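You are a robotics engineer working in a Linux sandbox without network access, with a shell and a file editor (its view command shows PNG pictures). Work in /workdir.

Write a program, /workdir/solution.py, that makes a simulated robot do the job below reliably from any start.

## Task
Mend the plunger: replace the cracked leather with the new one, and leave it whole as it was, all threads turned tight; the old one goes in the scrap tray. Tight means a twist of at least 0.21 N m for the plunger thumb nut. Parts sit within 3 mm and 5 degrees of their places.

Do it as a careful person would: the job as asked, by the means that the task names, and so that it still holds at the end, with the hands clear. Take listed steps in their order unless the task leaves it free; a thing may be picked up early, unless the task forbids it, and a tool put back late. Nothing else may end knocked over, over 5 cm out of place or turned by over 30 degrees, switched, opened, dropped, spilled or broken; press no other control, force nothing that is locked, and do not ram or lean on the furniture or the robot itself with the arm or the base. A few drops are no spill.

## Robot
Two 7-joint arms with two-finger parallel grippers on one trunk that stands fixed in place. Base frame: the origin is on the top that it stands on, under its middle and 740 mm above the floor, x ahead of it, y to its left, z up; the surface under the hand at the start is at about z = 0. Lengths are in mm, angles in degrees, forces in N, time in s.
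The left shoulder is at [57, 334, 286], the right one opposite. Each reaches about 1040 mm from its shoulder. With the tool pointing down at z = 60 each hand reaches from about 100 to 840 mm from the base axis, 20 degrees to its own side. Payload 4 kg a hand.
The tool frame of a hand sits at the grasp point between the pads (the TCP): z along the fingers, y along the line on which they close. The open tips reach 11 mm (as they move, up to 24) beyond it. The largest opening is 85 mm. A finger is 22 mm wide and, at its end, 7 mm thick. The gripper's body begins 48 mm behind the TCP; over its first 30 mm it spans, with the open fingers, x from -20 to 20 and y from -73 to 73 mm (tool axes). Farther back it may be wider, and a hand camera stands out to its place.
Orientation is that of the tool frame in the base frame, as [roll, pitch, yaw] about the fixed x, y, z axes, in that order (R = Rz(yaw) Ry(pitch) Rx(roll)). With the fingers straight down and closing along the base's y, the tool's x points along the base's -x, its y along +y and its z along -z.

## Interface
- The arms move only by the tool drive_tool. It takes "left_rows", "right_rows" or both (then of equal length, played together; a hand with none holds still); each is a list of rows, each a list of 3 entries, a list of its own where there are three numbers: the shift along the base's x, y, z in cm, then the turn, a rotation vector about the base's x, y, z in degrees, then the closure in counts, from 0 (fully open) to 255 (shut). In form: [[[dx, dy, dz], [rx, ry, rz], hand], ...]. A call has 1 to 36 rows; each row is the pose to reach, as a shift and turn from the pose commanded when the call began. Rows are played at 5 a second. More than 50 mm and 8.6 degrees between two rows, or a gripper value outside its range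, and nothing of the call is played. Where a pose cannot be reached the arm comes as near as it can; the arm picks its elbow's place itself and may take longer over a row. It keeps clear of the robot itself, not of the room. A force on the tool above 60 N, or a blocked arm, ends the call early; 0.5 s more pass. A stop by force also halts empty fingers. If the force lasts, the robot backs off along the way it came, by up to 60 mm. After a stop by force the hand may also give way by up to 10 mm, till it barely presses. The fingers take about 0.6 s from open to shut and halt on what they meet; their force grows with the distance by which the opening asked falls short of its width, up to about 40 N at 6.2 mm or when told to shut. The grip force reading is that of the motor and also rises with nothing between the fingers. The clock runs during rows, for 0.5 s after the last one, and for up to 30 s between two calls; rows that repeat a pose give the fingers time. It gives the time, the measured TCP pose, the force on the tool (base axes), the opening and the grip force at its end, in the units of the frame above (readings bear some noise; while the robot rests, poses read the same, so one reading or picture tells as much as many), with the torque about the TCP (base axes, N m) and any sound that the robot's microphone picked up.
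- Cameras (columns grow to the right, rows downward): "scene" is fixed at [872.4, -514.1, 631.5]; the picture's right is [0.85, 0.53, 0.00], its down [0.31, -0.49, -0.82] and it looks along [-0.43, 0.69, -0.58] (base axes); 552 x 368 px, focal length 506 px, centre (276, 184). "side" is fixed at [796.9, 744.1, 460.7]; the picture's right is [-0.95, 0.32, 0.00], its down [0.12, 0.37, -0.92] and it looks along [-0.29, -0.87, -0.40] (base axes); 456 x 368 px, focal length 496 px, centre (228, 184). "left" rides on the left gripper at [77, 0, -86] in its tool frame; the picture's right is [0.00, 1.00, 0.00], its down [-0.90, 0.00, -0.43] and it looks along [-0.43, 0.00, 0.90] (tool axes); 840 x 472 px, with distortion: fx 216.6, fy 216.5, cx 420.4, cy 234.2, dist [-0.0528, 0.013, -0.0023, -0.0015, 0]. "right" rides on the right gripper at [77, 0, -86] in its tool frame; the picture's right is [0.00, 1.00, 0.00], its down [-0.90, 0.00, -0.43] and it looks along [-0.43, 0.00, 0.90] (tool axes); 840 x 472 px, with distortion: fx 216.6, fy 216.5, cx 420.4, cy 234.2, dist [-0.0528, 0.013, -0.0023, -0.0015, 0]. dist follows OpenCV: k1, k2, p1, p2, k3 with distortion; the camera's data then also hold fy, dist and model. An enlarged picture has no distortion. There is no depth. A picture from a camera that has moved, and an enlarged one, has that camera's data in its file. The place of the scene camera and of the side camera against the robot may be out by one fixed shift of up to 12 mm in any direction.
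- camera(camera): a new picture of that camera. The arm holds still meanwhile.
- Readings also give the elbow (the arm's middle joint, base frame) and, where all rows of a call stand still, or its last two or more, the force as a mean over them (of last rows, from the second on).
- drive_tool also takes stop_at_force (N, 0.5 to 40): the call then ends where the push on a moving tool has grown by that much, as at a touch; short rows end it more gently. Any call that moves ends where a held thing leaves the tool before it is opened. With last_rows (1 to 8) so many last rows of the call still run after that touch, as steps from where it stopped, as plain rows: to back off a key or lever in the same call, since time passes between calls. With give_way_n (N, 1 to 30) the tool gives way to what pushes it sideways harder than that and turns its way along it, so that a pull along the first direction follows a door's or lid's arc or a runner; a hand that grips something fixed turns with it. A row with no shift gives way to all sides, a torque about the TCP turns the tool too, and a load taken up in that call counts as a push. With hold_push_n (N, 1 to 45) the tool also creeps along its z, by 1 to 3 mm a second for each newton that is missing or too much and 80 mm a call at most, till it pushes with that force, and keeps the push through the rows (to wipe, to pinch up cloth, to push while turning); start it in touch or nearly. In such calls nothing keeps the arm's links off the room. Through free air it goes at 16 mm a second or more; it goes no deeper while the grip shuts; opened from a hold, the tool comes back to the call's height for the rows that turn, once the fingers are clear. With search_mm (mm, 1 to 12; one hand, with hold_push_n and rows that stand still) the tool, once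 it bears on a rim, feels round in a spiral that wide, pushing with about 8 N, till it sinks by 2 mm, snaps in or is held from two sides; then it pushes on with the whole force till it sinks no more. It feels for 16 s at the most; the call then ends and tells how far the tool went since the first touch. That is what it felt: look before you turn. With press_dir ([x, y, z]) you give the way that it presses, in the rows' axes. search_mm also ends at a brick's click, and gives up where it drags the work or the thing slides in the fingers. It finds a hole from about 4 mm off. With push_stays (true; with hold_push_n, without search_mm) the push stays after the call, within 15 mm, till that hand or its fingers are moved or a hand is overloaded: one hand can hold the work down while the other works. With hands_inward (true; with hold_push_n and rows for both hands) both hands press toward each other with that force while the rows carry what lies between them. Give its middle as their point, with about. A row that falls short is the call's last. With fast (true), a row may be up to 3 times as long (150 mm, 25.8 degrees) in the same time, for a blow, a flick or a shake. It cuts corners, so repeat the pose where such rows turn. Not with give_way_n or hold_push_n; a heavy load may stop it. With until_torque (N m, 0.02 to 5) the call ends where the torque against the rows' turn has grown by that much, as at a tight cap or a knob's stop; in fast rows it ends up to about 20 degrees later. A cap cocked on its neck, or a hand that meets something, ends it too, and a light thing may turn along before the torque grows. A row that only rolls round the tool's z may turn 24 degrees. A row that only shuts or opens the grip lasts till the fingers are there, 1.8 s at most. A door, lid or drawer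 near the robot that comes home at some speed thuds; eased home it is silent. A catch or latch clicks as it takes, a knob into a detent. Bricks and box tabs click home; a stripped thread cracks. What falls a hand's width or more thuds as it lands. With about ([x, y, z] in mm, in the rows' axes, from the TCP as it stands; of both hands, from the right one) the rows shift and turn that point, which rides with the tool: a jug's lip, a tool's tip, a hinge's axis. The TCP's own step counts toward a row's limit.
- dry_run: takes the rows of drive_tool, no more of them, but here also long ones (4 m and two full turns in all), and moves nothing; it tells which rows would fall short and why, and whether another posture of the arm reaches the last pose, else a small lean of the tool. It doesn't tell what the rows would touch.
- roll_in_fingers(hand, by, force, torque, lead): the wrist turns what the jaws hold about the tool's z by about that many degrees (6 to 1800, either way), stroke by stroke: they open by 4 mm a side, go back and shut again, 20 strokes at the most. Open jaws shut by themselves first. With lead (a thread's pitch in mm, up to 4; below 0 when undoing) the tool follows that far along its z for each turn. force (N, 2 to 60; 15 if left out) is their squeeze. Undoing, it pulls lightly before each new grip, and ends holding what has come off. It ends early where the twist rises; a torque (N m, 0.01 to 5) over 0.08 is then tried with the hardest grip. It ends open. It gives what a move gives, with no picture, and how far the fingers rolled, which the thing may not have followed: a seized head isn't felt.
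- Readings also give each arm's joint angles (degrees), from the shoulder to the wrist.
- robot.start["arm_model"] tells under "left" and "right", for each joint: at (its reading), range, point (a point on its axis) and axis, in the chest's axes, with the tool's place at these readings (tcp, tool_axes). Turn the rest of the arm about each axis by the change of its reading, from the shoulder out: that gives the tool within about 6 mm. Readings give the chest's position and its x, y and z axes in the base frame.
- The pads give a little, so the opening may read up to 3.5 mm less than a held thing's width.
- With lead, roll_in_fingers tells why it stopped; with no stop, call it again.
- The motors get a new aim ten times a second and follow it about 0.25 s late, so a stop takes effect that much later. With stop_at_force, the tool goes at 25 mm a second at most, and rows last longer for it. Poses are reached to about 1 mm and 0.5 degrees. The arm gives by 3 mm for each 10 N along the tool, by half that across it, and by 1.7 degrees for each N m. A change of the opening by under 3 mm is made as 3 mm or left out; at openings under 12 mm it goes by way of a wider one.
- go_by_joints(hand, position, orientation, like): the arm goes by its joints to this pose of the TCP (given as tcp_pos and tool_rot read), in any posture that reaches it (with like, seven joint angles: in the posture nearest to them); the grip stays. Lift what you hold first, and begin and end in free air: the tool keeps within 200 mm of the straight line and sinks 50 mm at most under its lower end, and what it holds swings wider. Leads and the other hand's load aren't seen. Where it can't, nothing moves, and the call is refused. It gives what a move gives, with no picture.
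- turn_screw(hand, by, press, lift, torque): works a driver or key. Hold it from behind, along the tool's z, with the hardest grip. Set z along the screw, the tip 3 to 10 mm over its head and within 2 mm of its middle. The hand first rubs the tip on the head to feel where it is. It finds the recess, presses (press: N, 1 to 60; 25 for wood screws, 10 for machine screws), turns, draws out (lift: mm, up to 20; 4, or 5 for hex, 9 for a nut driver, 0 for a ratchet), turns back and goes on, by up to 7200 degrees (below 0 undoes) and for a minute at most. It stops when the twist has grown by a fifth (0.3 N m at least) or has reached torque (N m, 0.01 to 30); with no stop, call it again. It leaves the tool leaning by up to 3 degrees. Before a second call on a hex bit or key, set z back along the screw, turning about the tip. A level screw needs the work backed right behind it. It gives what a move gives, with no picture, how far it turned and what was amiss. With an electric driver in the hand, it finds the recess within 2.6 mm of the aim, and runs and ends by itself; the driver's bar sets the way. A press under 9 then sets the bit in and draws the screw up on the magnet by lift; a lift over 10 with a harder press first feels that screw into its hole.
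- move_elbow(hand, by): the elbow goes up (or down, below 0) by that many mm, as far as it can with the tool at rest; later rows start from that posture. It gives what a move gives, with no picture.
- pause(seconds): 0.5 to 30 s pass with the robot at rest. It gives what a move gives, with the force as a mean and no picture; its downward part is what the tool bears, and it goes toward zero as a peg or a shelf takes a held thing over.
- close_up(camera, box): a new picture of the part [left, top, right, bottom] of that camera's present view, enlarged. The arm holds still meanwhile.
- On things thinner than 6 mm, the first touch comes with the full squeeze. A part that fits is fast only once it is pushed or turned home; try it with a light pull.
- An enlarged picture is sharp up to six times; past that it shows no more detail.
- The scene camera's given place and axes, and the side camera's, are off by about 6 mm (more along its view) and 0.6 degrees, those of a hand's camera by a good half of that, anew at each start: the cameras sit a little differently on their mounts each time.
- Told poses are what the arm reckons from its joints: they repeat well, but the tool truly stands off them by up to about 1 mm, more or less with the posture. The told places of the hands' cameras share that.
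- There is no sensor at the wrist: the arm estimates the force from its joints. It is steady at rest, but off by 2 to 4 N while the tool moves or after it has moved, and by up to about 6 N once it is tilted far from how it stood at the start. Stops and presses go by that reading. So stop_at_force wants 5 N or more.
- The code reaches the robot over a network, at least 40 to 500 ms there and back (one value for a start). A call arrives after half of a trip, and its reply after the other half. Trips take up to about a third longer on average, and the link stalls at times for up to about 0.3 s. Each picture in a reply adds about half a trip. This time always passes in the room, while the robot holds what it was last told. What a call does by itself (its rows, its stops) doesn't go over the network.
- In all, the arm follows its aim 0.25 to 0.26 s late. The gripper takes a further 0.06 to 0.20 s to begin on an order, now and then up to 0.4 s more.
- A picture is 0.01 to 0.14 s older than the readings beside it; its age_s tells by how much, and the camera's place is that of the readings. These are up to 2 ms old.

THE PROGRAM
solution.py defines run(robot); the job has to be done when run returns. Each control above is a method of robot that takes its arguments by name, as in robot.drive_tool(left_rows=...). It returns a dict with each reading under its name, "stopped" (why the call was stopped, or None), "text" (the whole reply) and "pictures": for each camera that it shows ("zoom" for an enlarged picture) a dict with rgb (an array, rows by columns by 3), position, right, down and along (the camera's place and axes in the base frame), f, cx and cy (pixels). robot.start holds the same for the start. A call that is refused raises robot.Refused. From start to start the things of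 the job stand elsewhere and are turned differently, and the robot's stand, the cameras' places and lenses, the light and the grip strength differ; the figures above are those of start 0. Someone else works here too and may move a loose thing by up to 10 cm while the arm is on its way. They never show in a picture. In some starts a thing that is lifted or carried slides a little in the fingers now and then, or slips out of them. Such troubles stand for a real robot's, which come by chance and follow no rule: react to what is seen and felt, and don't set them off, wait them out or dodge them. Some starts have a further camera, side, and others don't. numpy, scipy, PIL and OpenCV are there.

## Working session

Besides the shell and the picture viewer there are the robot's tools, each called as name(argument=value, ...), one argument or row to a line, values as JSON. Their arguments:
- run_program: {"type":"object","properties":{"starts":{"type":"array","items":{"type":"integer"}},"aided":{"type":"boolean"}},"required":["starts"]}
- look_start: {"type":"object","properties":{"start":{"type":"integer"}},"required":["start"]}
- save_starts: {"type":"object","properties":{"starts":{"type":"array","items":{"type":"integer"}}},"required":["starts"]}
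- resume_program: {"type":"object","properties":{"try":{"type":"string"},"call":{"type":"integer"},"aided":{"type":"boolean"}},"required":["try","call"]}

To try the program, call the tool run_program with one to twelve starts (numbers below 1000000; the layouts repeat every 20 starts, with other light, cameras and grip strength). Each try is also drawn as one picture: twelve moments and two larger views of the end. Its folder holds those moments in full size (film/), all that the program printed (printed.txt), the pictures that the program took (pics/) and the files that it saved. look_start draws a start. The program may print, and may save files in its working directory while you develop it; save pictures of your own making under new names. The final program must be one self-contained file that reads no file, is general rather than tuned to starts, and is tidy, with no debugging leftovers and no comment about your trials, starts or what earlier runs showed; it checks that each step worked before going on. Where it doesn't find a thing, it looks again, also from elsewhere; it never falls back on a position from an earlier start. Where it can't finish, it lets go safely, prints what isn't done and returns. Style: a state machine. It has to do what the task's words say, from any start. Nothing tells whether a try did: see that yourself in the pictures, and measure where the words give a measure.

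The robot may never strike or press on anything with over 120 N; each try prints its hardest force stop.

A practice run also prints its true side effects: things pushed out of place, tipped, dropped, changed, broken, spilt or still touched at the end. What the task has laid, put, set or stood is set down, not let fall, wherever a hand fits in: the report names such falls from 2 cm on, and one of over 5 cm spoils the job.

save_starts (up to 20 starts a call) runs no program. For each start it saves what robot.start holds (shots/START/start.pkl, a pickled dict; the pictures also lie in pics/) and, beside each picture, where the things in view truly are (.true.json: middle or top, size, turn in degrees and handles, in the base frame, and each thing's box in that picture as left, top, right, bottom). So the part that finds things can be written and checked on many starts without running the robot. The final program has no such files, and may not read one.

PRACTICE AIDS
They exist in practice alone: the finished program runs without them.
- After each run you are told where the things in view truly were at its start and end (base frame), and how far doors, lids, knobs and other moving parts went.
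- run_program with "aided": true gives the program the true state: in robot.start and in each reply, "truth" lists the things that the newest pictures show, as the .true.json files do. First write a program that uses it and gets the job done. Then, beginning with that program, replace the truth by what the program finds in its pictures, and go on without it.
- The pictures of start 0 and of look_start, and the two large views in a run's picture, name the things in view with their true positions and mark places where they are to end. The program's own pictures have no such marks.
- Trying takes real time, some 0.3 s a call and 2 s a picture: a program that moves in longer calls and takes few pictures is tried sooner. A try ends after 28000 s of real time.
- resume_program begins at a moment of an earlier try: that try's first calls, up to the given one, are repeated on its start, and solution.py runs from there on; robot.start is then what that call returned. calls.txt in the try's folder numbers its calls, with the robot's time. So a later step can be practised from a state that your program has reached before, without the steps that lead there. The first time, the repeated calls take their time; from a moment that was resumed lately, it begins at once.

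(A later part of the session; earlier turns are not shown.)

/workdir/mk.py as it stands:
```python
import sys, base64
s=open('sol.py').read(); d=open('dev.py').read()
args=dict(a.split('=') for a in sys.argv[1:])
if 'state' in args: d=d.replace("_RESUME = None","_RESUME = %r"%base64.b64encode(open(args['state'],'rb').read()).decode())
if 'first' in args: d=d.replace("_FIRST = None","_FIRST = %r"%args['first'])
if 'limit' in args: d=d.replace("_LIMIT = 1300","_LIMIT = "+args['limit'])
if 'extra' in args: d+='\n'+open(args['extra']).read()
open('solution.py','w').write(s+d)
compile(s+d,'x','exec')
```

```bash
cd /workdir && wc -l sol.py dev.py mk.py && sed -n 1,420p sol.py
```

```text
 1201 sol.py
  109 dev.py
    9 mk.py
 1319 total
"""Mends the plunger: takes off its thumb nut and spreader, swaps the cracked leather for the new one, puts
spreader and nut back and turns the nut tight. The cracked leather goes into the scrap tray.

Things are found by fitting their outlines to the pictures. Lengths are in mm and angles in degrees; places are in
the base frame unless they are said to be in the tool's.
"""
from collections import Counter, namedtuple
from copy import copy

import cv2
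import numpy as np
from scipy.spatial.transform import Rotation

# ---------------------------------------------------------------------------------------------------- geometry

UP = np.array([0., 0., 1.])
LEVEL = np.eye(3)
DOWN = np.diag([1., -1., -1.])

# Where a thing is: the middle of its foot and its axes; for a fit also how well edges and colours agree (0 to 1).
Place = namedtuple('Place', 'foot axes edges colour', defaults=(LEVEL, 0., 0.))


def turn(vector):
    """The rotation matrix of a rotation vector."""
    return Rotation.from_rotvec(np.asarray(vector, float), degrees=True).as_matrix()


def turn_vector(matrix):
    return Rotation.from_matrix(matrix).as_rotvec(degrees=True)


def unit(vectors):
    return vectors / (np.linalg.norm(vectors, axis=-1, keepdims=True) + 1e-9)


def distance(one, other):
    return float(np.linalg.norm(one - other))


def angle_between(one, other):
    return float(np.degrees(np.arccos(np.clip(one @ other, -1, 1))))


def turn_onto(one, other):
    """The smallest rotation that takes one direction to the other."""
    return turn(unit(np.cross(one, other) + [0, 1e-6, 0]) * angle_between(one, other))


def direction(heading):
    return np.array([np.cos(np.radians(heading)), np.sin(np.radians(heading)), 0.])


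def heading_of(vector):
    return float(np.degrees(np.arctan2(vector[1], vector[0])))


def at_height(point, height):
    return np.array([point[0], point[1], height], float)


def tool_axes(heading, lean=0.):
    """The tool pointing down, its camera towards the heading, its body leaning that way by lean."""
    return turn(heading * UP) @ DOWN @ turn([0, -lean, 0])


def heading_and_tilt(axes):
    """Splits the tool's axes into a heading and a level rotation vector that tilts it away from pointing down."""
    tilt = turn_onto(-UP, axes[:, 2])
    return heading_of(tilt.T @ axes[:, 0]), turn_vector(tilt)


# ------------------------------------------------------------------------------------------------------ seeing

class Shape:
    """A turned part: its sections, as counter-clockwise (radius, height) corners, swept round its axis.

    A corner with a third entry is too soft to show as an edge. With a core (half length, half width) the
    sections are swept round that rectangle. Swatches are (radius, height, colour) of places of known colour."""
    CELL = 0.1

    def __init__(self, sections, swatches=(), core=(0., 0.)):
        self.sections = [np.array([corner[:2] for corner in section], float) for section in sections]
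        self.swatches = swatches
        self.core = np.array(core, float)
        self.scale = np.ones(3)
        corners = np.vstack(self.sections)
        self.rim, self.height = corners.max(0)
        self.radius = self.rim + np.hypot(*core)
        self.low = corners.min(0) - 1
        solid = np.zeros(((corners.max(0) + 1 - self.low) / self.CELL).astype(int)[::-1], np.uint8)
        for section in self.sections:
            cv2.fillPoly(solid, [np.round((section - self.low) / self.CELL).astype(np.int32)], 1)
        self.solid = cv2.erode(solid, np.ones((5, 5), np.uint8))
        self.spacing = max(0.8, self.radius / 30)
        loops = [self.loop(*corner) for section in sections for corner in section if len(corner) == 2]
        self.points, self.tangents = (np.vstack(part) for part in zip(*loops))

    def squashed(self, share):
        """The same part, squeezed along its y to that share of its width."""
        shape = copy(self)
        shape.scale = np.array([1, share, 1])
        return shape

    def loop(self, radius, height):
        """Points and tangents once round the part."""
        count = 4 * max(round(np.pi * radius / 2 / self.spacing), 0 if self.core.any() else 3)
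        angles = np.linspace(0, 2 * np.pi, 2 * count + 1)[1::2]
        out = np.column_stack([np.cos(angles), np.sin(angles)])
        flat = np.sign(out) * self.core + radius * out
        for across in (0, 1):
            normals = np.outer([1, -1], np.eye(2)[across])
            for along in np.arange(-self.core[1 - across] + self.spacing / 2, self.core[1 - across], self.spacing):
                flat = np.vstack([flat, normals * (self.core + radius) + along * np.eye(2)[1 - across]])
                out = np.vstack([out, normals])
        return (np.column_stack([flat, np.full(len(flat), height)]),
                np.column_stack([-out[:, 1], out[:, 0], np.zeros(len(out))]))

    def flanks(self, eye):
        """Points and tangents of the lines where the outer walls turn away from the eye."""
        points, tangents = [np.zeros((0, 3))], [np.zeros((0, 3))]
        for section in [] if self.core.any() else self.sections:
            for (r0, z0), (r1, z1) in zip(section, np.roll(section, -1, 0)):
                if z1 - z0 < 2:
                    continue
                cosine = (r0 + (r1 - r0) / (z1 - z0) * (eye[2] - z0)) / (np.hypot(*eye[:2]) + 1e-6)
                if abs(cosine) > 0.95:
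                    continue
                for heading in heading_of(eye) + np.degrees(np.arccos(cosine)) * np.array([1, -1]):
                    foot, top = r0 * direction(heading) + z0 * UP, r1 * direction(heading) + z1 * UP
                    shares = np.arange(1, z1 - z0, 2 * self.spacing)[:, None] / (z1 - z0)
                    points.append(foot + shares * (top - foot))
                    tangents.append(np.tile(unit(top - foot), (len(shares), 1)))
        return np.vstack(points), np.vstack(tangents)

    def radii(self, points):
        return np.linalg.norm(np.maximum(np.abs(points[..., :2]) - self.core, 0), axis=-1)

    def visible(self, points, eye):
        """Which of its own points the part does not hide from the eye."""
        steps = 0.5 + np.linspace(0, 1, 50) ** 1.5 * np.hypot(self.height, 2 * self.radius)
        rays = points[:, None] + unit(eye - points)[:, None] * steps[:, None]
        columns = np.clip((self.radii(rays) - self.low[0]) / self.CELL + 0.5, 0, self.solid.shape[1] - 1)
        rows = np.clip((rays[..., 2] - self.low[1]) / self.CELL + 0.5, 0, self.solid.shape[0] - 1)
        return self.solid[rows.astype(int), columns.astype(int)].max(1) == 0

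    def edges(self, place, eye):
        """The edges seen from the eye, as points and tangents."""
        eye, axes = (eye - place.foot) @ place.axes / self.scale, place.axes * self.scale
        points, tangents = (np.vstack(pair) for pair in zip((self.points, self.tangents), self.flanks(eye)))
        seen = self.visible(points, eye)
        return place.foot + points[seen] @ axes.T, tangents[seen] @ axes.T

    def patches(self, place, eye):
        """The swatches seen from the eye, as (points, colour)."""
        for radius, height, colour in self.swatches:
            points = self.loop(radius, height)[0]
            points = points[self.visible(points, (eye - place.foot) @ place.axes)]
            if len(points) > 8:
                yield place.foot + points[::len(points) // 8] @ (place.axes * self.scale).T, colour

    def middle(self, place):
        return place.foot + place.axes[:, 2] * self.height / 2

    def gap(self, place, points):
        """How far the points lie beside or above the part."""
        beside = self.radii((points - place.foot) @ place.axes) - self.rim
        top = (place.foot + self.points @ place.axes.T)[:, 2].max()
        return np.maximum(beside, points[..., 2] - top)


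class View:
    """An undistorted picture with its camera, which sits by shift off its told place.

    With a frame (origin, axes), places are given in that frame."""

    def __init__(self, picture, shift=(0., 0., 0.), frame=(np.zeros(3), LEVEL)):
        self.eye = (np.array(picture['position'], float) + shift - frame[0]) @ frame[1]
        self.axes = np.array([picture[name] for name in ('right', 'down', 'along')], float) @ frame[1]
        self.f = picture['f']
        self.centre = np.array([picture['cx'], picture['cy']]) - 0.5
        smooth = cv2.GaussianBlur(np.asarray(picture['rgb'], np.float32), (0, 0), 1.2)
        dx, dy = cv2.Sobel(smooth, -1, 1, 0, scale=0.45), cv2.Sobel(smooth, -1, 0, 1, scale=0.45)
        xx, yy, xy = (dx * dx).mean(2), (dy * dy).mean(2), (dx * dy).mean(2)
        faint = (4 + 0.05 * smooth.mean(2)) ** 2
        self.slope = np.dstack([xx - yy, 2 * xy, xx + yy, faint])
        red, green, blue = (smooth + 4).transpose(2, 0, 1)
        self.tint = np.dstack([(red - green) / (red + green), (green - blue) / (green + blue), smooth.max(2)])

    def pixels(self, points):
        local = (points - self.eye) @ self.axes.T
        return self.centre + self.f * local[..., :2] / np.maximum(local[..., 2:], 1.)

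    def scale(self, point):
        """Pixels for a millimetre at that point."""
        return self.f / max((point - self.eye) @ self.axes[2], 30.)

    def normals(self, points, tangents):
        """The normals of edges in the picture, and the same with their angles doubled."""
        dx, dy = unit(self.pixels(points + 0.1 * tangents) - self.pixels(points)).T
        return np.column_stack([dy, -dx]), np.column_stack([dy * dy - dx * dx, -2 * dx * dy])

    @staticmethod
    def sample(image, pixels):
        """The image's values at rows of pixels; zero outside the picture."""
        pixels = pixels.astype(np.float32)
        return np.concatenate([cv2.remap(image, pixels[row:row + 30000], None, cv2.INTER_LINEAR)
                               for row in range(0, len(pixels), 30000)])

    def likeness(self, colour, points):
        """How well each row of points keeps within a colour's bounds."""
        tint = self.sample(self.tint, self.pixels(points))
        low, high = np.array(colour, np.float32).T
        beyond = np.maximum(np.maximum(low - tint, tint - high), 0) / np.array([0.03, 0.04, 15], np.float32)
        return (np.exp(-0.5 * (beyond ** 2).sum(-1)) * (tint[..., 2] > 0)).mean(1)

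    def colour_match(self, shape, place, shifts):
        """The mean likeness of the shape's swatches, for each shift of its place."""
        shares = [self.likeness(colour, points + shifts[:, None]) for points, colour in shape.patches(place, self.eye)]
        return np.mean(shares, 0) if shares else np.full(len(shifts), 0.5)

    def nearest_edges(self, points, tangents, reach):
        """For each point: its normal, how many pixels along it the picture has a like edge, and how clear that is."""
        normals, doubled = self.normals(points, tangents)
        steps = np.arange(-np.ceil(reach) - 1, np.ceil(reach) + 2)
        slope = self.sample(self.slope, self.pixels(points)[:, None] + normals[:, None] * steps[:, None])
        aligned = (slope[..., :2] * doubled[:, None]).sum(-1)
        strength = np.sqrt(np.maximum(aligned + slope[..., 2], 0))
        before, here, after = strength[:, :-2], strength[:, 1:-1], strength[:, 2:]
        clear = np.maximum(aligned / (slope[..., 2] + slope[..., 3] + 1e-3), 0)[:, 1:-1]
        clear = clear * ((here >= before) & (here > after))
        best = np.argmax(clear * np.exp(-0.5 * (steps[1:-1] / reach) ** 2), 1)
        pick = np.arange(len(points)), best
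        between = 0.5 * (before[pick] - after[pick]) / np.minimum(before[pick] - 2 * here[pick] + after[pick], -1e-6)
        return normals, steps[1:-1][best] + np.clip(between, -0.5, 0.5), clear[pick]

    def refine(self, shape, place, doubt, reach):
        """Moves the shape by up to about reach till its edges lie on the picture's.

        doubt tells how far it may be off along and about the frame's axes."""
        scale = self.scale(place.foot)
        finest = max(0.4 * shape.spacing * scale, 1.5)
        stiffness = 1 / np.maximum(doubt, 0.01) ** 2
        moved = np.zeros(6)
        for span in np.geomspace(max(reach * scale, finest), finest, 7):
            points, tangents = shape.edges(place, self.eye)
            normals, offsets, clear = self.nearest_edges(points, tangents, span)
            local = (points - self.eye) @ self.axes.T
            depth = np.maximum(local[:, 2:], 1.)
            across = np.hstack([normals, -(normals * local[:, :2]).sum(1, keepdims=True) / depth])
            by_shift = self.f / depth * (across @ self.axes)
            jacobian = np.hstack([by_shift, np.radians(np.cross(points - place.foot, by_shift))])
            step = np.zeros(6)
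            for _ in range(3):
                trust = clear / (1 + ((offsets - jacobian @ step) / (0.5 * span)) ** 2)
                weighted = jacobian.T * trust * 250 / len(points) / span ** 2
                step = np.linalg.solve(weighted @ jacobian + np.diag(stiffness), weighted @ offsets - stiffness * moved)
            moved += step
            place = Place(place.foot + step[:3], turn(step[3:]) @ place.axes)
        found = np.minimum(1.6 * clear, 1) * np.exp(-0.5 * ((offsets - jacobian @ step) / finest) ** 2)
        return place._replace(edges=found.mean(), colour=self.colour_match(shape, place, np.zeros((1, 3)))[0])

    def candidates(self, shape, places, radius, step, count, allowed):
        """The likeliest among the places shifted level by up to the radius."""
        ticks = np.arange(-int(radius / step), int(radius / step) + 1) * step
        grid = np.stack(np.meshgrid(ticks, ticks, [0.]), -1).reshape(-1, 3)
        grid = grid[np.linalg.norm(grid, axis=1) <= radius]
        grain = self.slope[..., :2] / (self.slope[..., 2:3] + self.slope[..., 3:])
        grain = cv2.GaussianBlur(grain, (0, 0), max(0.4 * step * self.scale(places[0].foot), 0.5))
        scored = []
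        for place in places:
            shifts = grid if allowed is None else grid[allowed(shape.middle(place) + grid)]
            if not len(shifts):
                continue
            colour = self.colour_match(shape, place, shifts)
            likely = colour >= 0.5 * colour.max()
            shifts, colour = shifts[likely], colour[likely]
            points, tangents = shape.edges(place, self.eye)
            points, tangents = (part[::max(1, len(points) // 150)] for part in (points, tangents))
            along = self.sample(grain, self.pixels(points + shifts[:, None])) * self.normals(points, tangents)[1]
            score = along.sum(-1).mean(1) * (0.5 + colour)
            for _ in range(count):
                best = np.argmax(score)
                if score[best] > 0:
                    scored.append((score[best], Place(place.foot + shifts[best], place.axes)))
                score[np.linalg.norm(shifts - shifts[best], axis=1) < 2.5 * step] = 0
        return [place for _, place in sorted(scored, key=lambda entry: -entry[0])[:count]]

    def find(self, shape, places, radius, step, doubt, count=4, allowed=None):
        """The best fit of the shape within the radius of any of the places."""
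        fits = [self.refine(shape, place, doubt, 1.5 * step)
                for place in self.candidates(shape, places, radius, step, count, allowed)]
        return max(fits, key=merit, default=Place(places[0].foot))


def merit(fit):
    return fit.edges * (0.5 + 0.5 * fit.colour)


def sure(fit, edges=0.5):
    return fit.edges >= edges and fit.colour >= 0.45


# -------------------------------------------------------------------------------------------------- the things

# Colours, as bounds of redness, yellowness and brightness.
ORANGE = ((0.13, 0.45), (0.16, 0.6), (25, 255))
BRASS = ((0.0, 0.25), (0.14, 0.75), (20, 255))
IRON = ((-0.05, 0.06), (-0.05, 0.09), (20, 255))
BLACK = ((-0.08, 0.1), (-0.08, 0.14), (0, 85))
RED = ((0.2, 0.6), (-0.02, 0.15), (50, 255))
SLATE = ((-0.1, 0.02), (-0.12, 0.05), (40, 180))
WOOD = ((0.0, 0.1), (0.04, 0.17), (100, 255))
FELT = ((-0.2, -0.03), (0.0, 0.17), (50, 220))
GROUND = ((-0.2, 0.11), (-0.1, 0.2), (40, 255))

SOFT = 'soft'
NUT_SECTION = [(5.45, 0), (9, 0), (9, 4), (15.83, 4), (15.83, 14), (5.45, 14)]
SPREADER_SECTION = [(5.45, 0), (19.7, 0), (20.5, 5.9), (13.4, 7), (12, 8.5, SOFT), (12, 25.4, SOFT), (11.4, 26),
                    (5.45, 26)]
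CUP_SECTION = [(11.2, 0), (24.3, 0, SOFT), (25.5, 2), (25.95, 16.8), (23.6, 16.8), (22.25, 4.85), (21, 3.3, SOFT),
               (11.1, 3.3)]
STUD_SECTION = [(-1, -6.3, SOFT), (22.7, -6.3), (22.7, -0.2), (10.4, 0.3), (9.3, 3), (4.6, 3), (4.6, 28, SOFT),
                (5, 28.5, SOFT), (5, 39, SOFT), (4, 40), (-1, 40, SOFT)]

BOARD_TOP = 9.
TRAY_FLOOR = 4.
FLANGE = BOARD_TOP + 49         # the height of the plunger's flange, from which its seats are counted
STUD_TOP = 40.
THREAD_LENGTH = 9.              # how far the nut travels between its seat and the start of the thread
PITCH = 1.5
TWIST_NEEDED = 0.21
TWIST_WANTED = 0.32
FLYING = FLANGE + 53            # the fingers and their load travel above this height

# A thing to be found. For a part that is handled: the opening at which it is held, the opening asked for that,
# how far above its foot the fingertips hold it, and its seat on the plunger.
Thing = namedtuple('Thing', 'name shape width shut tips seat', defaults=(None,) * 4)

BOARD = Thing('work board', Shape([[(-1, 0, SOFT), (0.1, 0, SOFT), (0.1, BOARD_TOP), (-1, BOARD_TOP, SOFT)]],
                                  [(-15, BOARD_TOP, WOOD), (25, 0, FELT)], (230, 120)))
BLOCK = Thing('plunger', Shape([[(-1, 0, SOFT), (3, 0), (3, 23, SOFT), (2.6, 24.4), (1, 25, SOFT), (-1, 25, SOFT)]],
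                               [(-5, 25, SLATE)], (57, 42)))
TRAY = Thing('scrap tray', Shape([[(-1, 0, SOFT), (12, 0), (12, 27.3), (9.3, 27.3), (9, TRAY_FLOOR, SOFT),
                                   (-1, TRAY_FLOOR, SOFT)]], [(2, TRAY_FLOOR, RED), (10, 27.3, RED)], (38, 38)))
NUT = Thing('thumb nut', Shape([NUT_SECTION], [(10.5, 14, BRASS), (12.5, 4, BRASS)]), 31.2, 0, 3.5, 29)
SPREADER = Thing('spreader', Shape([SPREADER_SECTION], [(17, 6.5, IRON), (8.5, 26, IRON), (12, 0, IRON)]),
                 23.9, 0, 14.5, 3)
NEW = Thing('new leather', Shape([CUP_SECTION], [(17, 3.3, ORANGE), (25.8, 10, ORANGE), (17, 0, ORANGE)]),
            49, 43.4, 4, 0)
OLD = Thing('cracked leather', Shape([CUP_SECTION], [(17, 3.3, BLACK), (25.8, 10, BLACK), (17, 0, BLACK)]),
            49, 43.4, 4, 0)
AS_FOUND = (OLD, SPREADER, NUT)
MENDED = (NEW, SPREADER, NUT)


def plunger_shape(stack, nut_lift=0.):
    """The plunger's flange and stud with these parts on them."""
    sections, swatches = [STUD_SECTION], [] if stack else [(17, 0, BRASS)]
    for part in stack:
        seat = part.seat + nut_lift * (part is NUT)
        section = {NUT: NUT_SECTION, SPREADER: SPREADER_SECTION}.get(part, CUP_SECTION)
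        sections.append([(corner[0], corner[1] + seat, *corner[2:]) for corner in section])
        swatches += [(radius, height + seat, colour) for radius, height, colour in part.shape.swatches]
    return Shape(sections, swatches)


def lying_places(thing, middle, ground):
    """The ways in which the thing can lie on the ground with its middle over that point."""
    shape = thing.shape
    if shape.core.any():
        span = 90 if shape.core[0] == shape.core[1] else 180
        return [Place(at_height(middle, ground), turn(heading * UP))
                for heading in range(0, span, 5 if thing is BOARD else 10)]
    tilts = [(0, 0), (180, 0)] + [(17, heading) for heading in range(0, 360, 45)]
    tilts += [(110 if thing is SPREADER else 90, heading) for heading in range(0, 360, 20)]
    places = []
    for tilt, heading in tilts:
        axes = turn(tilt * direction(heading))
        lowest = (shape.points @ axes.T)[:, 2].min()
        places.append(Place(at_height(middle - axes[:, 2] * shape.height / 2, ground - lowest), axes))
    return places


# ------------------------------------------------------------------------------------------------------ moving

class Setback(Exception):
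    """A step did not work out."""


class Link:
    """The robot's controls, and its latest readings."""

    def __init__(self, robot):
        self.robot = robot
        self.readings = robot.start

    def call(self, control, **arguments):
        try:
            self.readings = {**self.readings, **getattr(self.robot, control)(**arguments)}
        except self.robot.Refused as refusal:
            raise Setback(f'{control} was refused: {refusal}') from refusal
        return self.readings

    def close_up(self, camera, picture, eye, axes, point, half):
        """An enlarged picture of what lies within half of the point; picture is an earlier one of that camera."""
        local = (point - eye) @ axes.T
        centre = np.array([picture['cx'], picture['cy']]) + picture['f'] * local[:2] / max(local[2], 30.)
        size = np.array(np.shape(picture['rgb'])[1::-1])
        rows = np.clip(picture['f'] * half * np.linalg.norm(local) / max(local[2], 30.) ** 2, 40, size[1] / 2)
        reach = size * rows / size[1]
        centre = np.clip(centre, reach, size - reach)
        box = [int(round(edge)) for edge in (*(centre - reach), *(centre + reach))]
        return self.call('close_up', camera=camera, box=box)['pictures']['zoom']


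def tip_reach(opening):
    """How far the fingertips stand beyond the TCP."""
    return float(np.interp(opening, [0, 24, 32, 52, 85], [24, 23.7, 23.2, 20.5, 11]))
```

```bash
cd /workdir && sed -n 420,820p sol.py
```

```text
def hand_points(opening):
    """Points, in the tool's frame, on the outside of the fingers, the gripper and its camera."""
    half = opening / 2
    corners = [(11, half + 7, 23), (11, half + 15, 8), (14, half + 25, -20), (20, 73, -48)]
    points = [(x * sx, y * sy, z) for x, y, z in corners for sx in (-1, 0, 1) for sy in (-1, 1)]
    points += [(x, y, -80) for x in (-54, 65, 97) for y in (-25, 0, 25)]
    return np.array(points, float)


class Arm:
    """One arm with its gripper and camera."""
    WRIST = 310.            # from the TCP back to the wrist
    REACH = 722.            # from the shoulder to the wrist, with the elbow still bent
    STAND_BY = 380.
    POSTURE = [-45., 20., -50., 85., 15., 80., 0.]

    def __init__(self, link, name):
        self.link, self.name = link, name
        self.side = 1 if name == 'left' else -1
        self.shoulder = np.array([57., 334. * self.side, 286.])
        self.closure = 0
        self.aim = position, axes = self.pose()
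        self.picture = link.readings['pictures'].get(name) or link.call('camera', camera=name)['pictures'][name]
        self.camera_place = (np.array(self.picture['position']) - position) @ axes
        self.camera_axes = np.array([self.picture[axis] for axis in ('right', 'down', 'along')]) @ axes
        self.camera_shift = np.zeros(3)

    def read(self, reading):
        return np.array(self.link.readings[f'{self.name}_{reading}'], float)

    def pose(self):
        return self.read('tcp_pos'), Rotation.from_euler('xyz', self.read('tool_rot'), degrees=True).as_matrix()

    def bearing(self, point):
        """The heading at which the wrist is near the middle of its range when the hand is over the point."""
        return heading_of(point - self.shoulder)

    def stretch(self, position, axes):
        """The distance from shoulder to wrist."""
        return distance(position - self.WRIST * axes[:, 2], self.shoulder)

    def swing(self, change, position):
        """The way round, for a change of heading, that leaves the last joint nearest to its middle."""
        joint = -self.side * self.read('joint angles')[6] - self.bearing(position) + self.bearing(self.aim[0])
        short = (change + 180) % 360 - 180
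        if abs(short) < 10 or abs(joint + short) < 160:
            return short
        return min((short, short - 360, short + 360), key=lambda swing: abs(joint + swing))

    def drive(self, poses, **options):
        """Plays poses as rows; tells whether a touch that was asked for ended them."""
        start, start_axes = self.aim
        rows = [[((position - start) / 10).tolist(), turn_vector(axes @ start_axes.T).tolist(), self.closure]
                for position, axes in poses]
        stopped = self.link.call('drive_tool', **{f'{self.name}_rows': rows}, **options)['stopped']
        position, axes = self.pose()
        if stopped:
            self.aim = position, (start_axes if np.allclose(poses[-1][1], start_axes, atol=0.01) else axes)
            if 'asked' in stopped or 'until_torque' in options and 'torque' in stopped:
                return True
            raise Setback(stopped)
        aim, aim_axes = poses[-1]
        miss = turn_vector(axes @ aim_axes.T)
        if distance(position, aim) > 6 or np.linalg.norm(miss) > 4:
            self.aim = position, axes
            raise Setback(f'the {self.name} hand fell short of its aim')
        self.aim = aim + 0.35 * (position - aim), turn(0.35 * miss) @ aim_axes
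        return False

    def move(self, position=None, axes=None, pace=35., **options):
        """Moves in a straight line, by pace a row; tells whether a touch that was asked for ended the move."""
        start, start_axes = self.aim
        position = start if position is None else position
        heading, tilt = heading_and_tilt(start_axes)
        end_heading, end_tilt = heading_and_tilt(start_axes if axes is None else axes)
        swing = self.swing(end_heading - heading, position)
        turning = abs(swing) + distance(end_tilt, tilt)
        count = int(max(distance(position, start) / pace, turning / 7.5)) + 1
        poses = [(start + share * (position - start),
                  turn(tilt + share * (end_tilt - tilt)) @ tool_axes(heading + share * swing))
                 for share in np.arange(1, count + 1) / count]
        poses += poses[-1:]
        size = 36 if turning < 150 else 20
        return any(self.drive(poses[first:first + size], **options) for first in range(0, len(poses), size))

    def settle(self, position, axes):
        """Moves to the pose as exactly as the arm can."""
        for _ in range(4):
            self.move(position, axes, pace=15)
            if distance(self.pose()[0][:2], position[:2]) < 0.35:
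                break

    def set_opening(self, opening):
        """Sets the opening that the next rows ask for."""
        self.closure = int(np.clip(round((85.3 - opening) / 0.335), 0, 255))

    def grip(self, opening, **options):
        """Opens or shuts the fingers; gives the opening at which they halt."""
        self.set_opening(opening)
        self.drive([self.aim] * 3, **options)
        return float(self.read('opening'))

    def holds(self, part):
        return abs(self.read('opening') - part.width) < 4 and self.read('grip_force') > 6

    def roll(self, by, **options):
        """Turns the nut along its thread, stroke by stroke; gives the reason for an early end."""
        stopped = self.link.call('roll_in_fingers', hand=self.name, by=by, lead=float(np.copysign(PITCH, by)),
                                 **options)['stopped']
        self.aim = self.pose()
        self.set_opening(NUT.shut if self.holds(NUT) else self.read('opening'))
        return stopped or ''

    def stand_by(self):
        """Goes out of the way, high up on its own side, and takes a posture that leaves all joints room."""
        position = np.array([400., 380. * self.side, self.STAND_BY])
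        axes = tool_axes(self.bearing(position))
        here, here_axes = self.aim
        if distance(here, position) < 10:
            return
        inward = unit(at_height(self.shoulder - here, 0))
        risen = at_height(here, max(here[2], self.STAND_BY))
        while self.stretch(risen, here_axes) > self.REACH - 20:
            risen += 10 * inward
        self.move(risen, pace=45)
        try:
            angles = Rotation.from_matrix(axes).as_euler('xyz', degrees=True)
            self.link.call('go_by_joints', hand=self.name, position=position.tolist(), orientation=angles.tolist(),
                           like=self.POSTURE)
            self.aim = self.pose()
        except Setback:
            self.move(position, axes)

    def view(self, point, half, in_tool=False):
        """A close-up of what lies within half of the point; with in_tool, places are in the tool's frame."""
        position, axes = self.pose()
        local = point if in_tool else (point - position) @ axes
        picture = self.link.close_up(self.name, self.picture, self.camera_place + self.camera_shift,
                                     self.camera_axes, local, half)
        position, axes = self.pose()
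        return View(picture, axes @ self.camera_shift, (position, axes) if in_tool else (np.zeros(3), LEVEL))


def planned_hold(part, lean=0.):
    """The part's place in the tool's frame when it is taken upright with the tool leaning."""
    axes = tool_axes(0, lean).T
    tips = np.array([lean / 4, 0, tip_reach(part.width)])
    return Place(tips - axes[:, 2] * (part.tips + abs(lean) / 8), axes)


def tool_pose(hold, place, heading):
    """The tool's position and axes that have a part, held like this, at that place."""
    axes = turn_onto(UP, place.axes[:, 2]) @ tool_axes(heading) @ turn_onto(hold.axes[:, 2], -UP)
    return place.foot - axes @ hold.foot, axes


# ----------------------------------------------------------------------------------------------------- the job

class Job:
    """The state machine. Each state does one step, checks it, and gives the next state."""
    SETBACKS = 16           # in all, and a third of that in any one state
    ASIDE = 50.             # how far a loaded hand stands back to see past its load
    HOVER = 50.

    def __init__(self, robot):
        self.link = Link(robot)
        self.arms = [Arm(self.link, 'right'), Arm(self.link, 'left')]
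        self.main, self.helper = self.arms
        self.fixed_cameras = {name: picture for name, picture in robot.start['pictures'].items()
                              if name in ('scene', 'side')}
        self.places = {}            # of all that lies on the table
        self.stud = None            # the middle of the plunger's flange
        self.stack = AS_FOUND       # the parts on the stud, from below
        self.held = self.hold = None
        self.last_seen = None       # where a part has gone astray
        self.scrapped = self.tight = False

    def run(self):
        state, setbacks = self.survey, Counter()
        while state is not None:
            try:
                state = state()
            except Setback as setback:
                print(f'Setback in "{state.__name__}": {setback}')
                setbacks[state] += 1
                hopeless = sum(setbacks.values()) > self.SETBACKS or setbacks[state] > self.SETBACKS / 3
                state = self.give_up if hopeless else self.recover

    def next_step(self):
        """The state that follows from where the parts are."""
        mending = self.stack == MENDED[:len(self.stack)]
        if self.held is OLD:
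            return self.scrap
        if self.held is not None:
            return self.fit if mending and self.held is MENDED[len(self.stack)] else self.park
        if not mending:
            return {NUT: self.unscrew, SPREADER: self.pull_spreader}.get(self.stack[-1], self.lift_leather)
        if not self.scrapped or self.stack != MENDED:
            return self.fetch
        return self.inspect if self.tight else self.tighten

    # ---- states

    def survey(self):
        """Finds board, plunger, tray and new leather roughly, and gives the work to the arm that reaches them best."""
        for arm in self.arms:
            arm.stand_by()
        for thing in (BOARD, BLOCK, TRAY, NEW):
            self.places[thing] = self.search(thing)

        def strain(arm):
            return max(distance(self.places[BLOCK].foot, arm.shoulder) + 60,
                       distance(self.places[NEW].foot, arm.shoulder))

        self.main, self.helper = sorted(self.arms, key=strain)
        return self.gauge

    def gauge(self):
        """Looks at the plunger from three sides, which gives its true place and that of the hand's camera."""
        arm, shape = self.main, plunger_shape(self.stack)
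        arm.camera_shift = np.zeros(3)
        guess = at_height(self.places[BLOCK].foot, FLANGE)
        equations, values = [], []
        for swing, radius in ((0, 40), (110, 25), (-110, 25), (0, 25)):
            self.travel(at_height(guess, FLYING + 28), tool_axes(arm.bearing(guess) + swing), 85)
            fit = arm.view(guess + 22 * UP, radius + 28).find(
                shape, [Place(guess + rise * UP) for rise in (-7, 0, 7)], radius, 1.5, (9, 9, 6, 0, 0, 0))
            if not sure(fit):
                raise Setback('the plunger is not where it was seen')
            equations.append(np.hstack([arm.pose()[1], -LEVEL[:, :2]]))
            values.append(FLANGE * UP - fit.foot)
            guess = fit.foot
        equations, values = np.vstack(equations[1:]), np.concatenate(values[1:])
        solved = np.linalg.lstsq(equations, values, rcond=None)[0]
        if np.abs(equations @ solved - values).max() > 1:
            raise Setback('the views of the plunger disagree')
        arm.camera_shift, self.stud = solved[:3], at_height(solved[3:], FLANGE)
        error = at_height(self.stud - self.places[BLOCK].foot, 0)
        self.places = {thing: place._replace(foot=place.foot + error) for thing, place in self.places.items()}
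        return self.next_step()

    def unscrew(self):
        """Undoes the nut to the start of its thread and draws it off."""
        arm, self.tight = self.main, False
        self.take_hold_of_nut()
        for _ in range(10):
            to_go = (THREAD_LENGTH - self.centre_on_nut()) / PITCH * 360
            if to_go > 240:
                arm.roll(-min(to_go - 120, 720), force=30)
            else:
                self.stroke(-70, 145, until_torque=0.2)
            if arm.holds(NUT) and self.draw_off_nut():
                self.taken(NUT, planned_hold(NUT))
                return self.next_step()
        raise Setback('the nut does not come off')

    def pull_spreader(self):
        """Draws the spreader off the stud while the other hand keeps the leather down."""
        arm, helper = self.main, self.helper
        heading, hold = 80 * arm.side, planned_hold(SPREADER, 20)
        self.check_stack()
        position, axes = tool_pose(hold, Place(self.stud + SPREADER.seat * UP), heading)
        self.travel(position + 45 * UP, axes, 38)
        self.close_on(SPREADER, position, axes)
        helper_axes = tool_axes(heading + 180, 50)
        at_leather = self.stud + 8 * UP - 14 * helper_axes[:, 2]
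        before = at_leather - 70 * helper_axes[:, 2]
        helper.set_opening(75)
        helper.move(at_height(before + 120 * direction(heading + 180), 300), tool_axes(heading + 180))
        helper.move(before + 60 * UP + 30 * direction(heading + 180), helper_axes)
        helper.settle(before, helper_axes)
        if helper.move(at_leather, pace=6, stop_at_force=10):
            raise Setback('the helping hand met something')
        for opening in (62, 55, OLD.shut):
            helper.grip(opening, give_way_n=4)
        helper.aim = helper.pose()
        if not helper.holds(OLD):
            raise Setback('the helping hand missed the leather')
        if arm.move(position + (STUD_TOP + 5) * UP, axes, pace=3, stop_at_force=35):
            raise Setback('the spreader sticks')
        self.withdraw_helper()
        self.taken(SPREADER, hold)
        return self.next_step()

    def lift_leather(self):
        """Lifts the leather off the stud, with a lean if the tray is too far for an upright hand."""
        part = self.stack[-1]
        self.check_stack()
        seat = Place(self.stud)
        hold, heading = self.choose_grasp(part, seat, Place(self.places[TRAY].foot + TRAY_FLOOR * UP))
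        position, axes = tool_pose(hold, seat, heading)
        self.travel(position + self.HOVER * UP, axes, part.width + 24)
        self.close_on(part, position, axes)
        if self.main.move(position + (STUD_TOP + 8) * UP, axes, pace=4, stop_at_force=12):
            raise Setback('the leather sticks')
        self.taken(part, hold)
        return self.next_step()

    def fetch(self):
        """Picks up the loose part that is due."""
        part = MENDED[len(self.stack)] if self.scrapped else OLD
        place, hold, heading = self.locate(part)
        position, axes = tool_pose(hold, place, heading)
        self.close_on(part, position, axes)
        self.main.move(position + 15 * UP, pace=8)
        self.taken(part, hold)
        return self.next_step()

    def park(self):
        """Sets the held part down on a free spot of the board."""
        part, spot = self.held, self.free_spot(self.held)
        self.set_down(spot, self.choose_heading(self.hold, spot, part.width + 14)[1], part.width + 14)
        self.places[part] = spot
        return self.next_step()

    def scrap(self):
        """Sets the cracked leather down in the tray and sees that it lies there."""
        arm, opening = self.main, OLD.width + 10
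        for _ in range(5):
            tray = self.places[TRAY]
            spot = Place(tray.foot + TRAY_FLOOR * UP)
            heading = self.choose_heading(self.hold, spot, opening)[1]
            position, axes = tool_pose(self.hold, Place(at_height(spot.foot, FLYING)), heading)
            self.travel(position - (self.ASIDE + 15) * direction(heading), axes)
            fit = arm.view(tray.foot + 15 * UP, 95).find(TRAY.shape, lying_places(TRAY, tray.foot, tray.foot[2]),
                                                         30, 3, (10, 10, 0.5, 0, 0, 8))
            self.places[TRAY] = fit if sure(fit) else self.search(TRAY, tray.foot)
            if sure(fit) and distance(fit.foot, tray.foot) < 2:
                break
        else:
            raise Setback('the tray does not keep still')
        self.set_down(Place(fit.foot + TRAY_FLOOR * UP), heading, opening)
        self.places[OLD] = spot
        self.check_scrap()
        return self.next_step()

    def fit(self):
        """Puts the held part on the stud: leather and spreader down to their seats, the nut onto its thread."""
        arm, part = self.main, self.held
        self.check_hold()
        if part is NUT and not self.held_squarely():
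            return self.park
        heading = self.choose_heading(self.hold, Place(self.stud + part.seat * UP), part.width + 12)[1]
        position, axes = tool_pose(self.hold, Place(at_height(self.stud, FLYING)), heading)
        self.travel(position - self.ASIDE * direction(heading), axes)
        if not self.see_plunger():
            raise Setback('the plunger does not look as it should')
        for _ in range(4):
            hold = self.hold
            arm.settle(*tool_pose(hold, Place(self.stud + (STUD_TOP + 5) * UP), heading))
            self.check_hold()
            if distance(self.hold.foot, hold.foot) < 0.6:
                break
        if part is NUT and not self.held_squarely():
            return self.park
        seat = self.stud + (part.seat + (THREAD_LENGTH + 0.5) * (part is NUT)) * UP
        position, axes = tool_pose(self.hold, Place(seat), heading)
        for force in (6,) if part is NUT else (8, 14):
            arm.move(position - 4 * UP, axes, pace=1.5 if part is NUT else 3, stop_at_force=force)
            short = arm.pose()[0][2] - position[2]
            if short < 1.8:
                break
        else:
            raise Setback(f'the {part.name} stopped {short:.0f} mm above its seat')
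        self.stack, self.held = self.stack + (part,), None
        if part is NUT:
            return self.screw_down
        arm.grip(part.width + 14)
        self.rise()
        self.check_stack()
        return self.next_step()

    def tighten(self):
        """Takes up a nut that stands on its thread already."""
        self.take_hold_of_nut()
        return self.screw_down

    def screw_down(self):
        """Runs the nut down its thread, then turns it on in short strokes till the twist is ample."""
        arm = self.main
        for _ in range(8):
            stopped = arm.roll(1800, force=20, torque=0.3)
            lift = self.centre_on_nut()
            if 'twist' in stopped and lift < 2:
                break
        else:
            raise Setback('the nut does not run down its thread')
        twist = 0.
        for count in range(8):
            self.stroke(30 - 7.4 * count, -7.4)
            loaded = arm.read('ft_torque')[2]
            arm.grip(NUT.width + 9)
            twist = max(twist, loaded - arm.read('ft_torque')[2])
            if twist >= TWIST_WANTED:
                break
        if twist < TWIST_NEEDED + 0.03:
            raise Setback(f'the nut took a twist of only {twist:.2f} N m')
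        self.tight = True
        arm.grip(NUT.width + 20)
```

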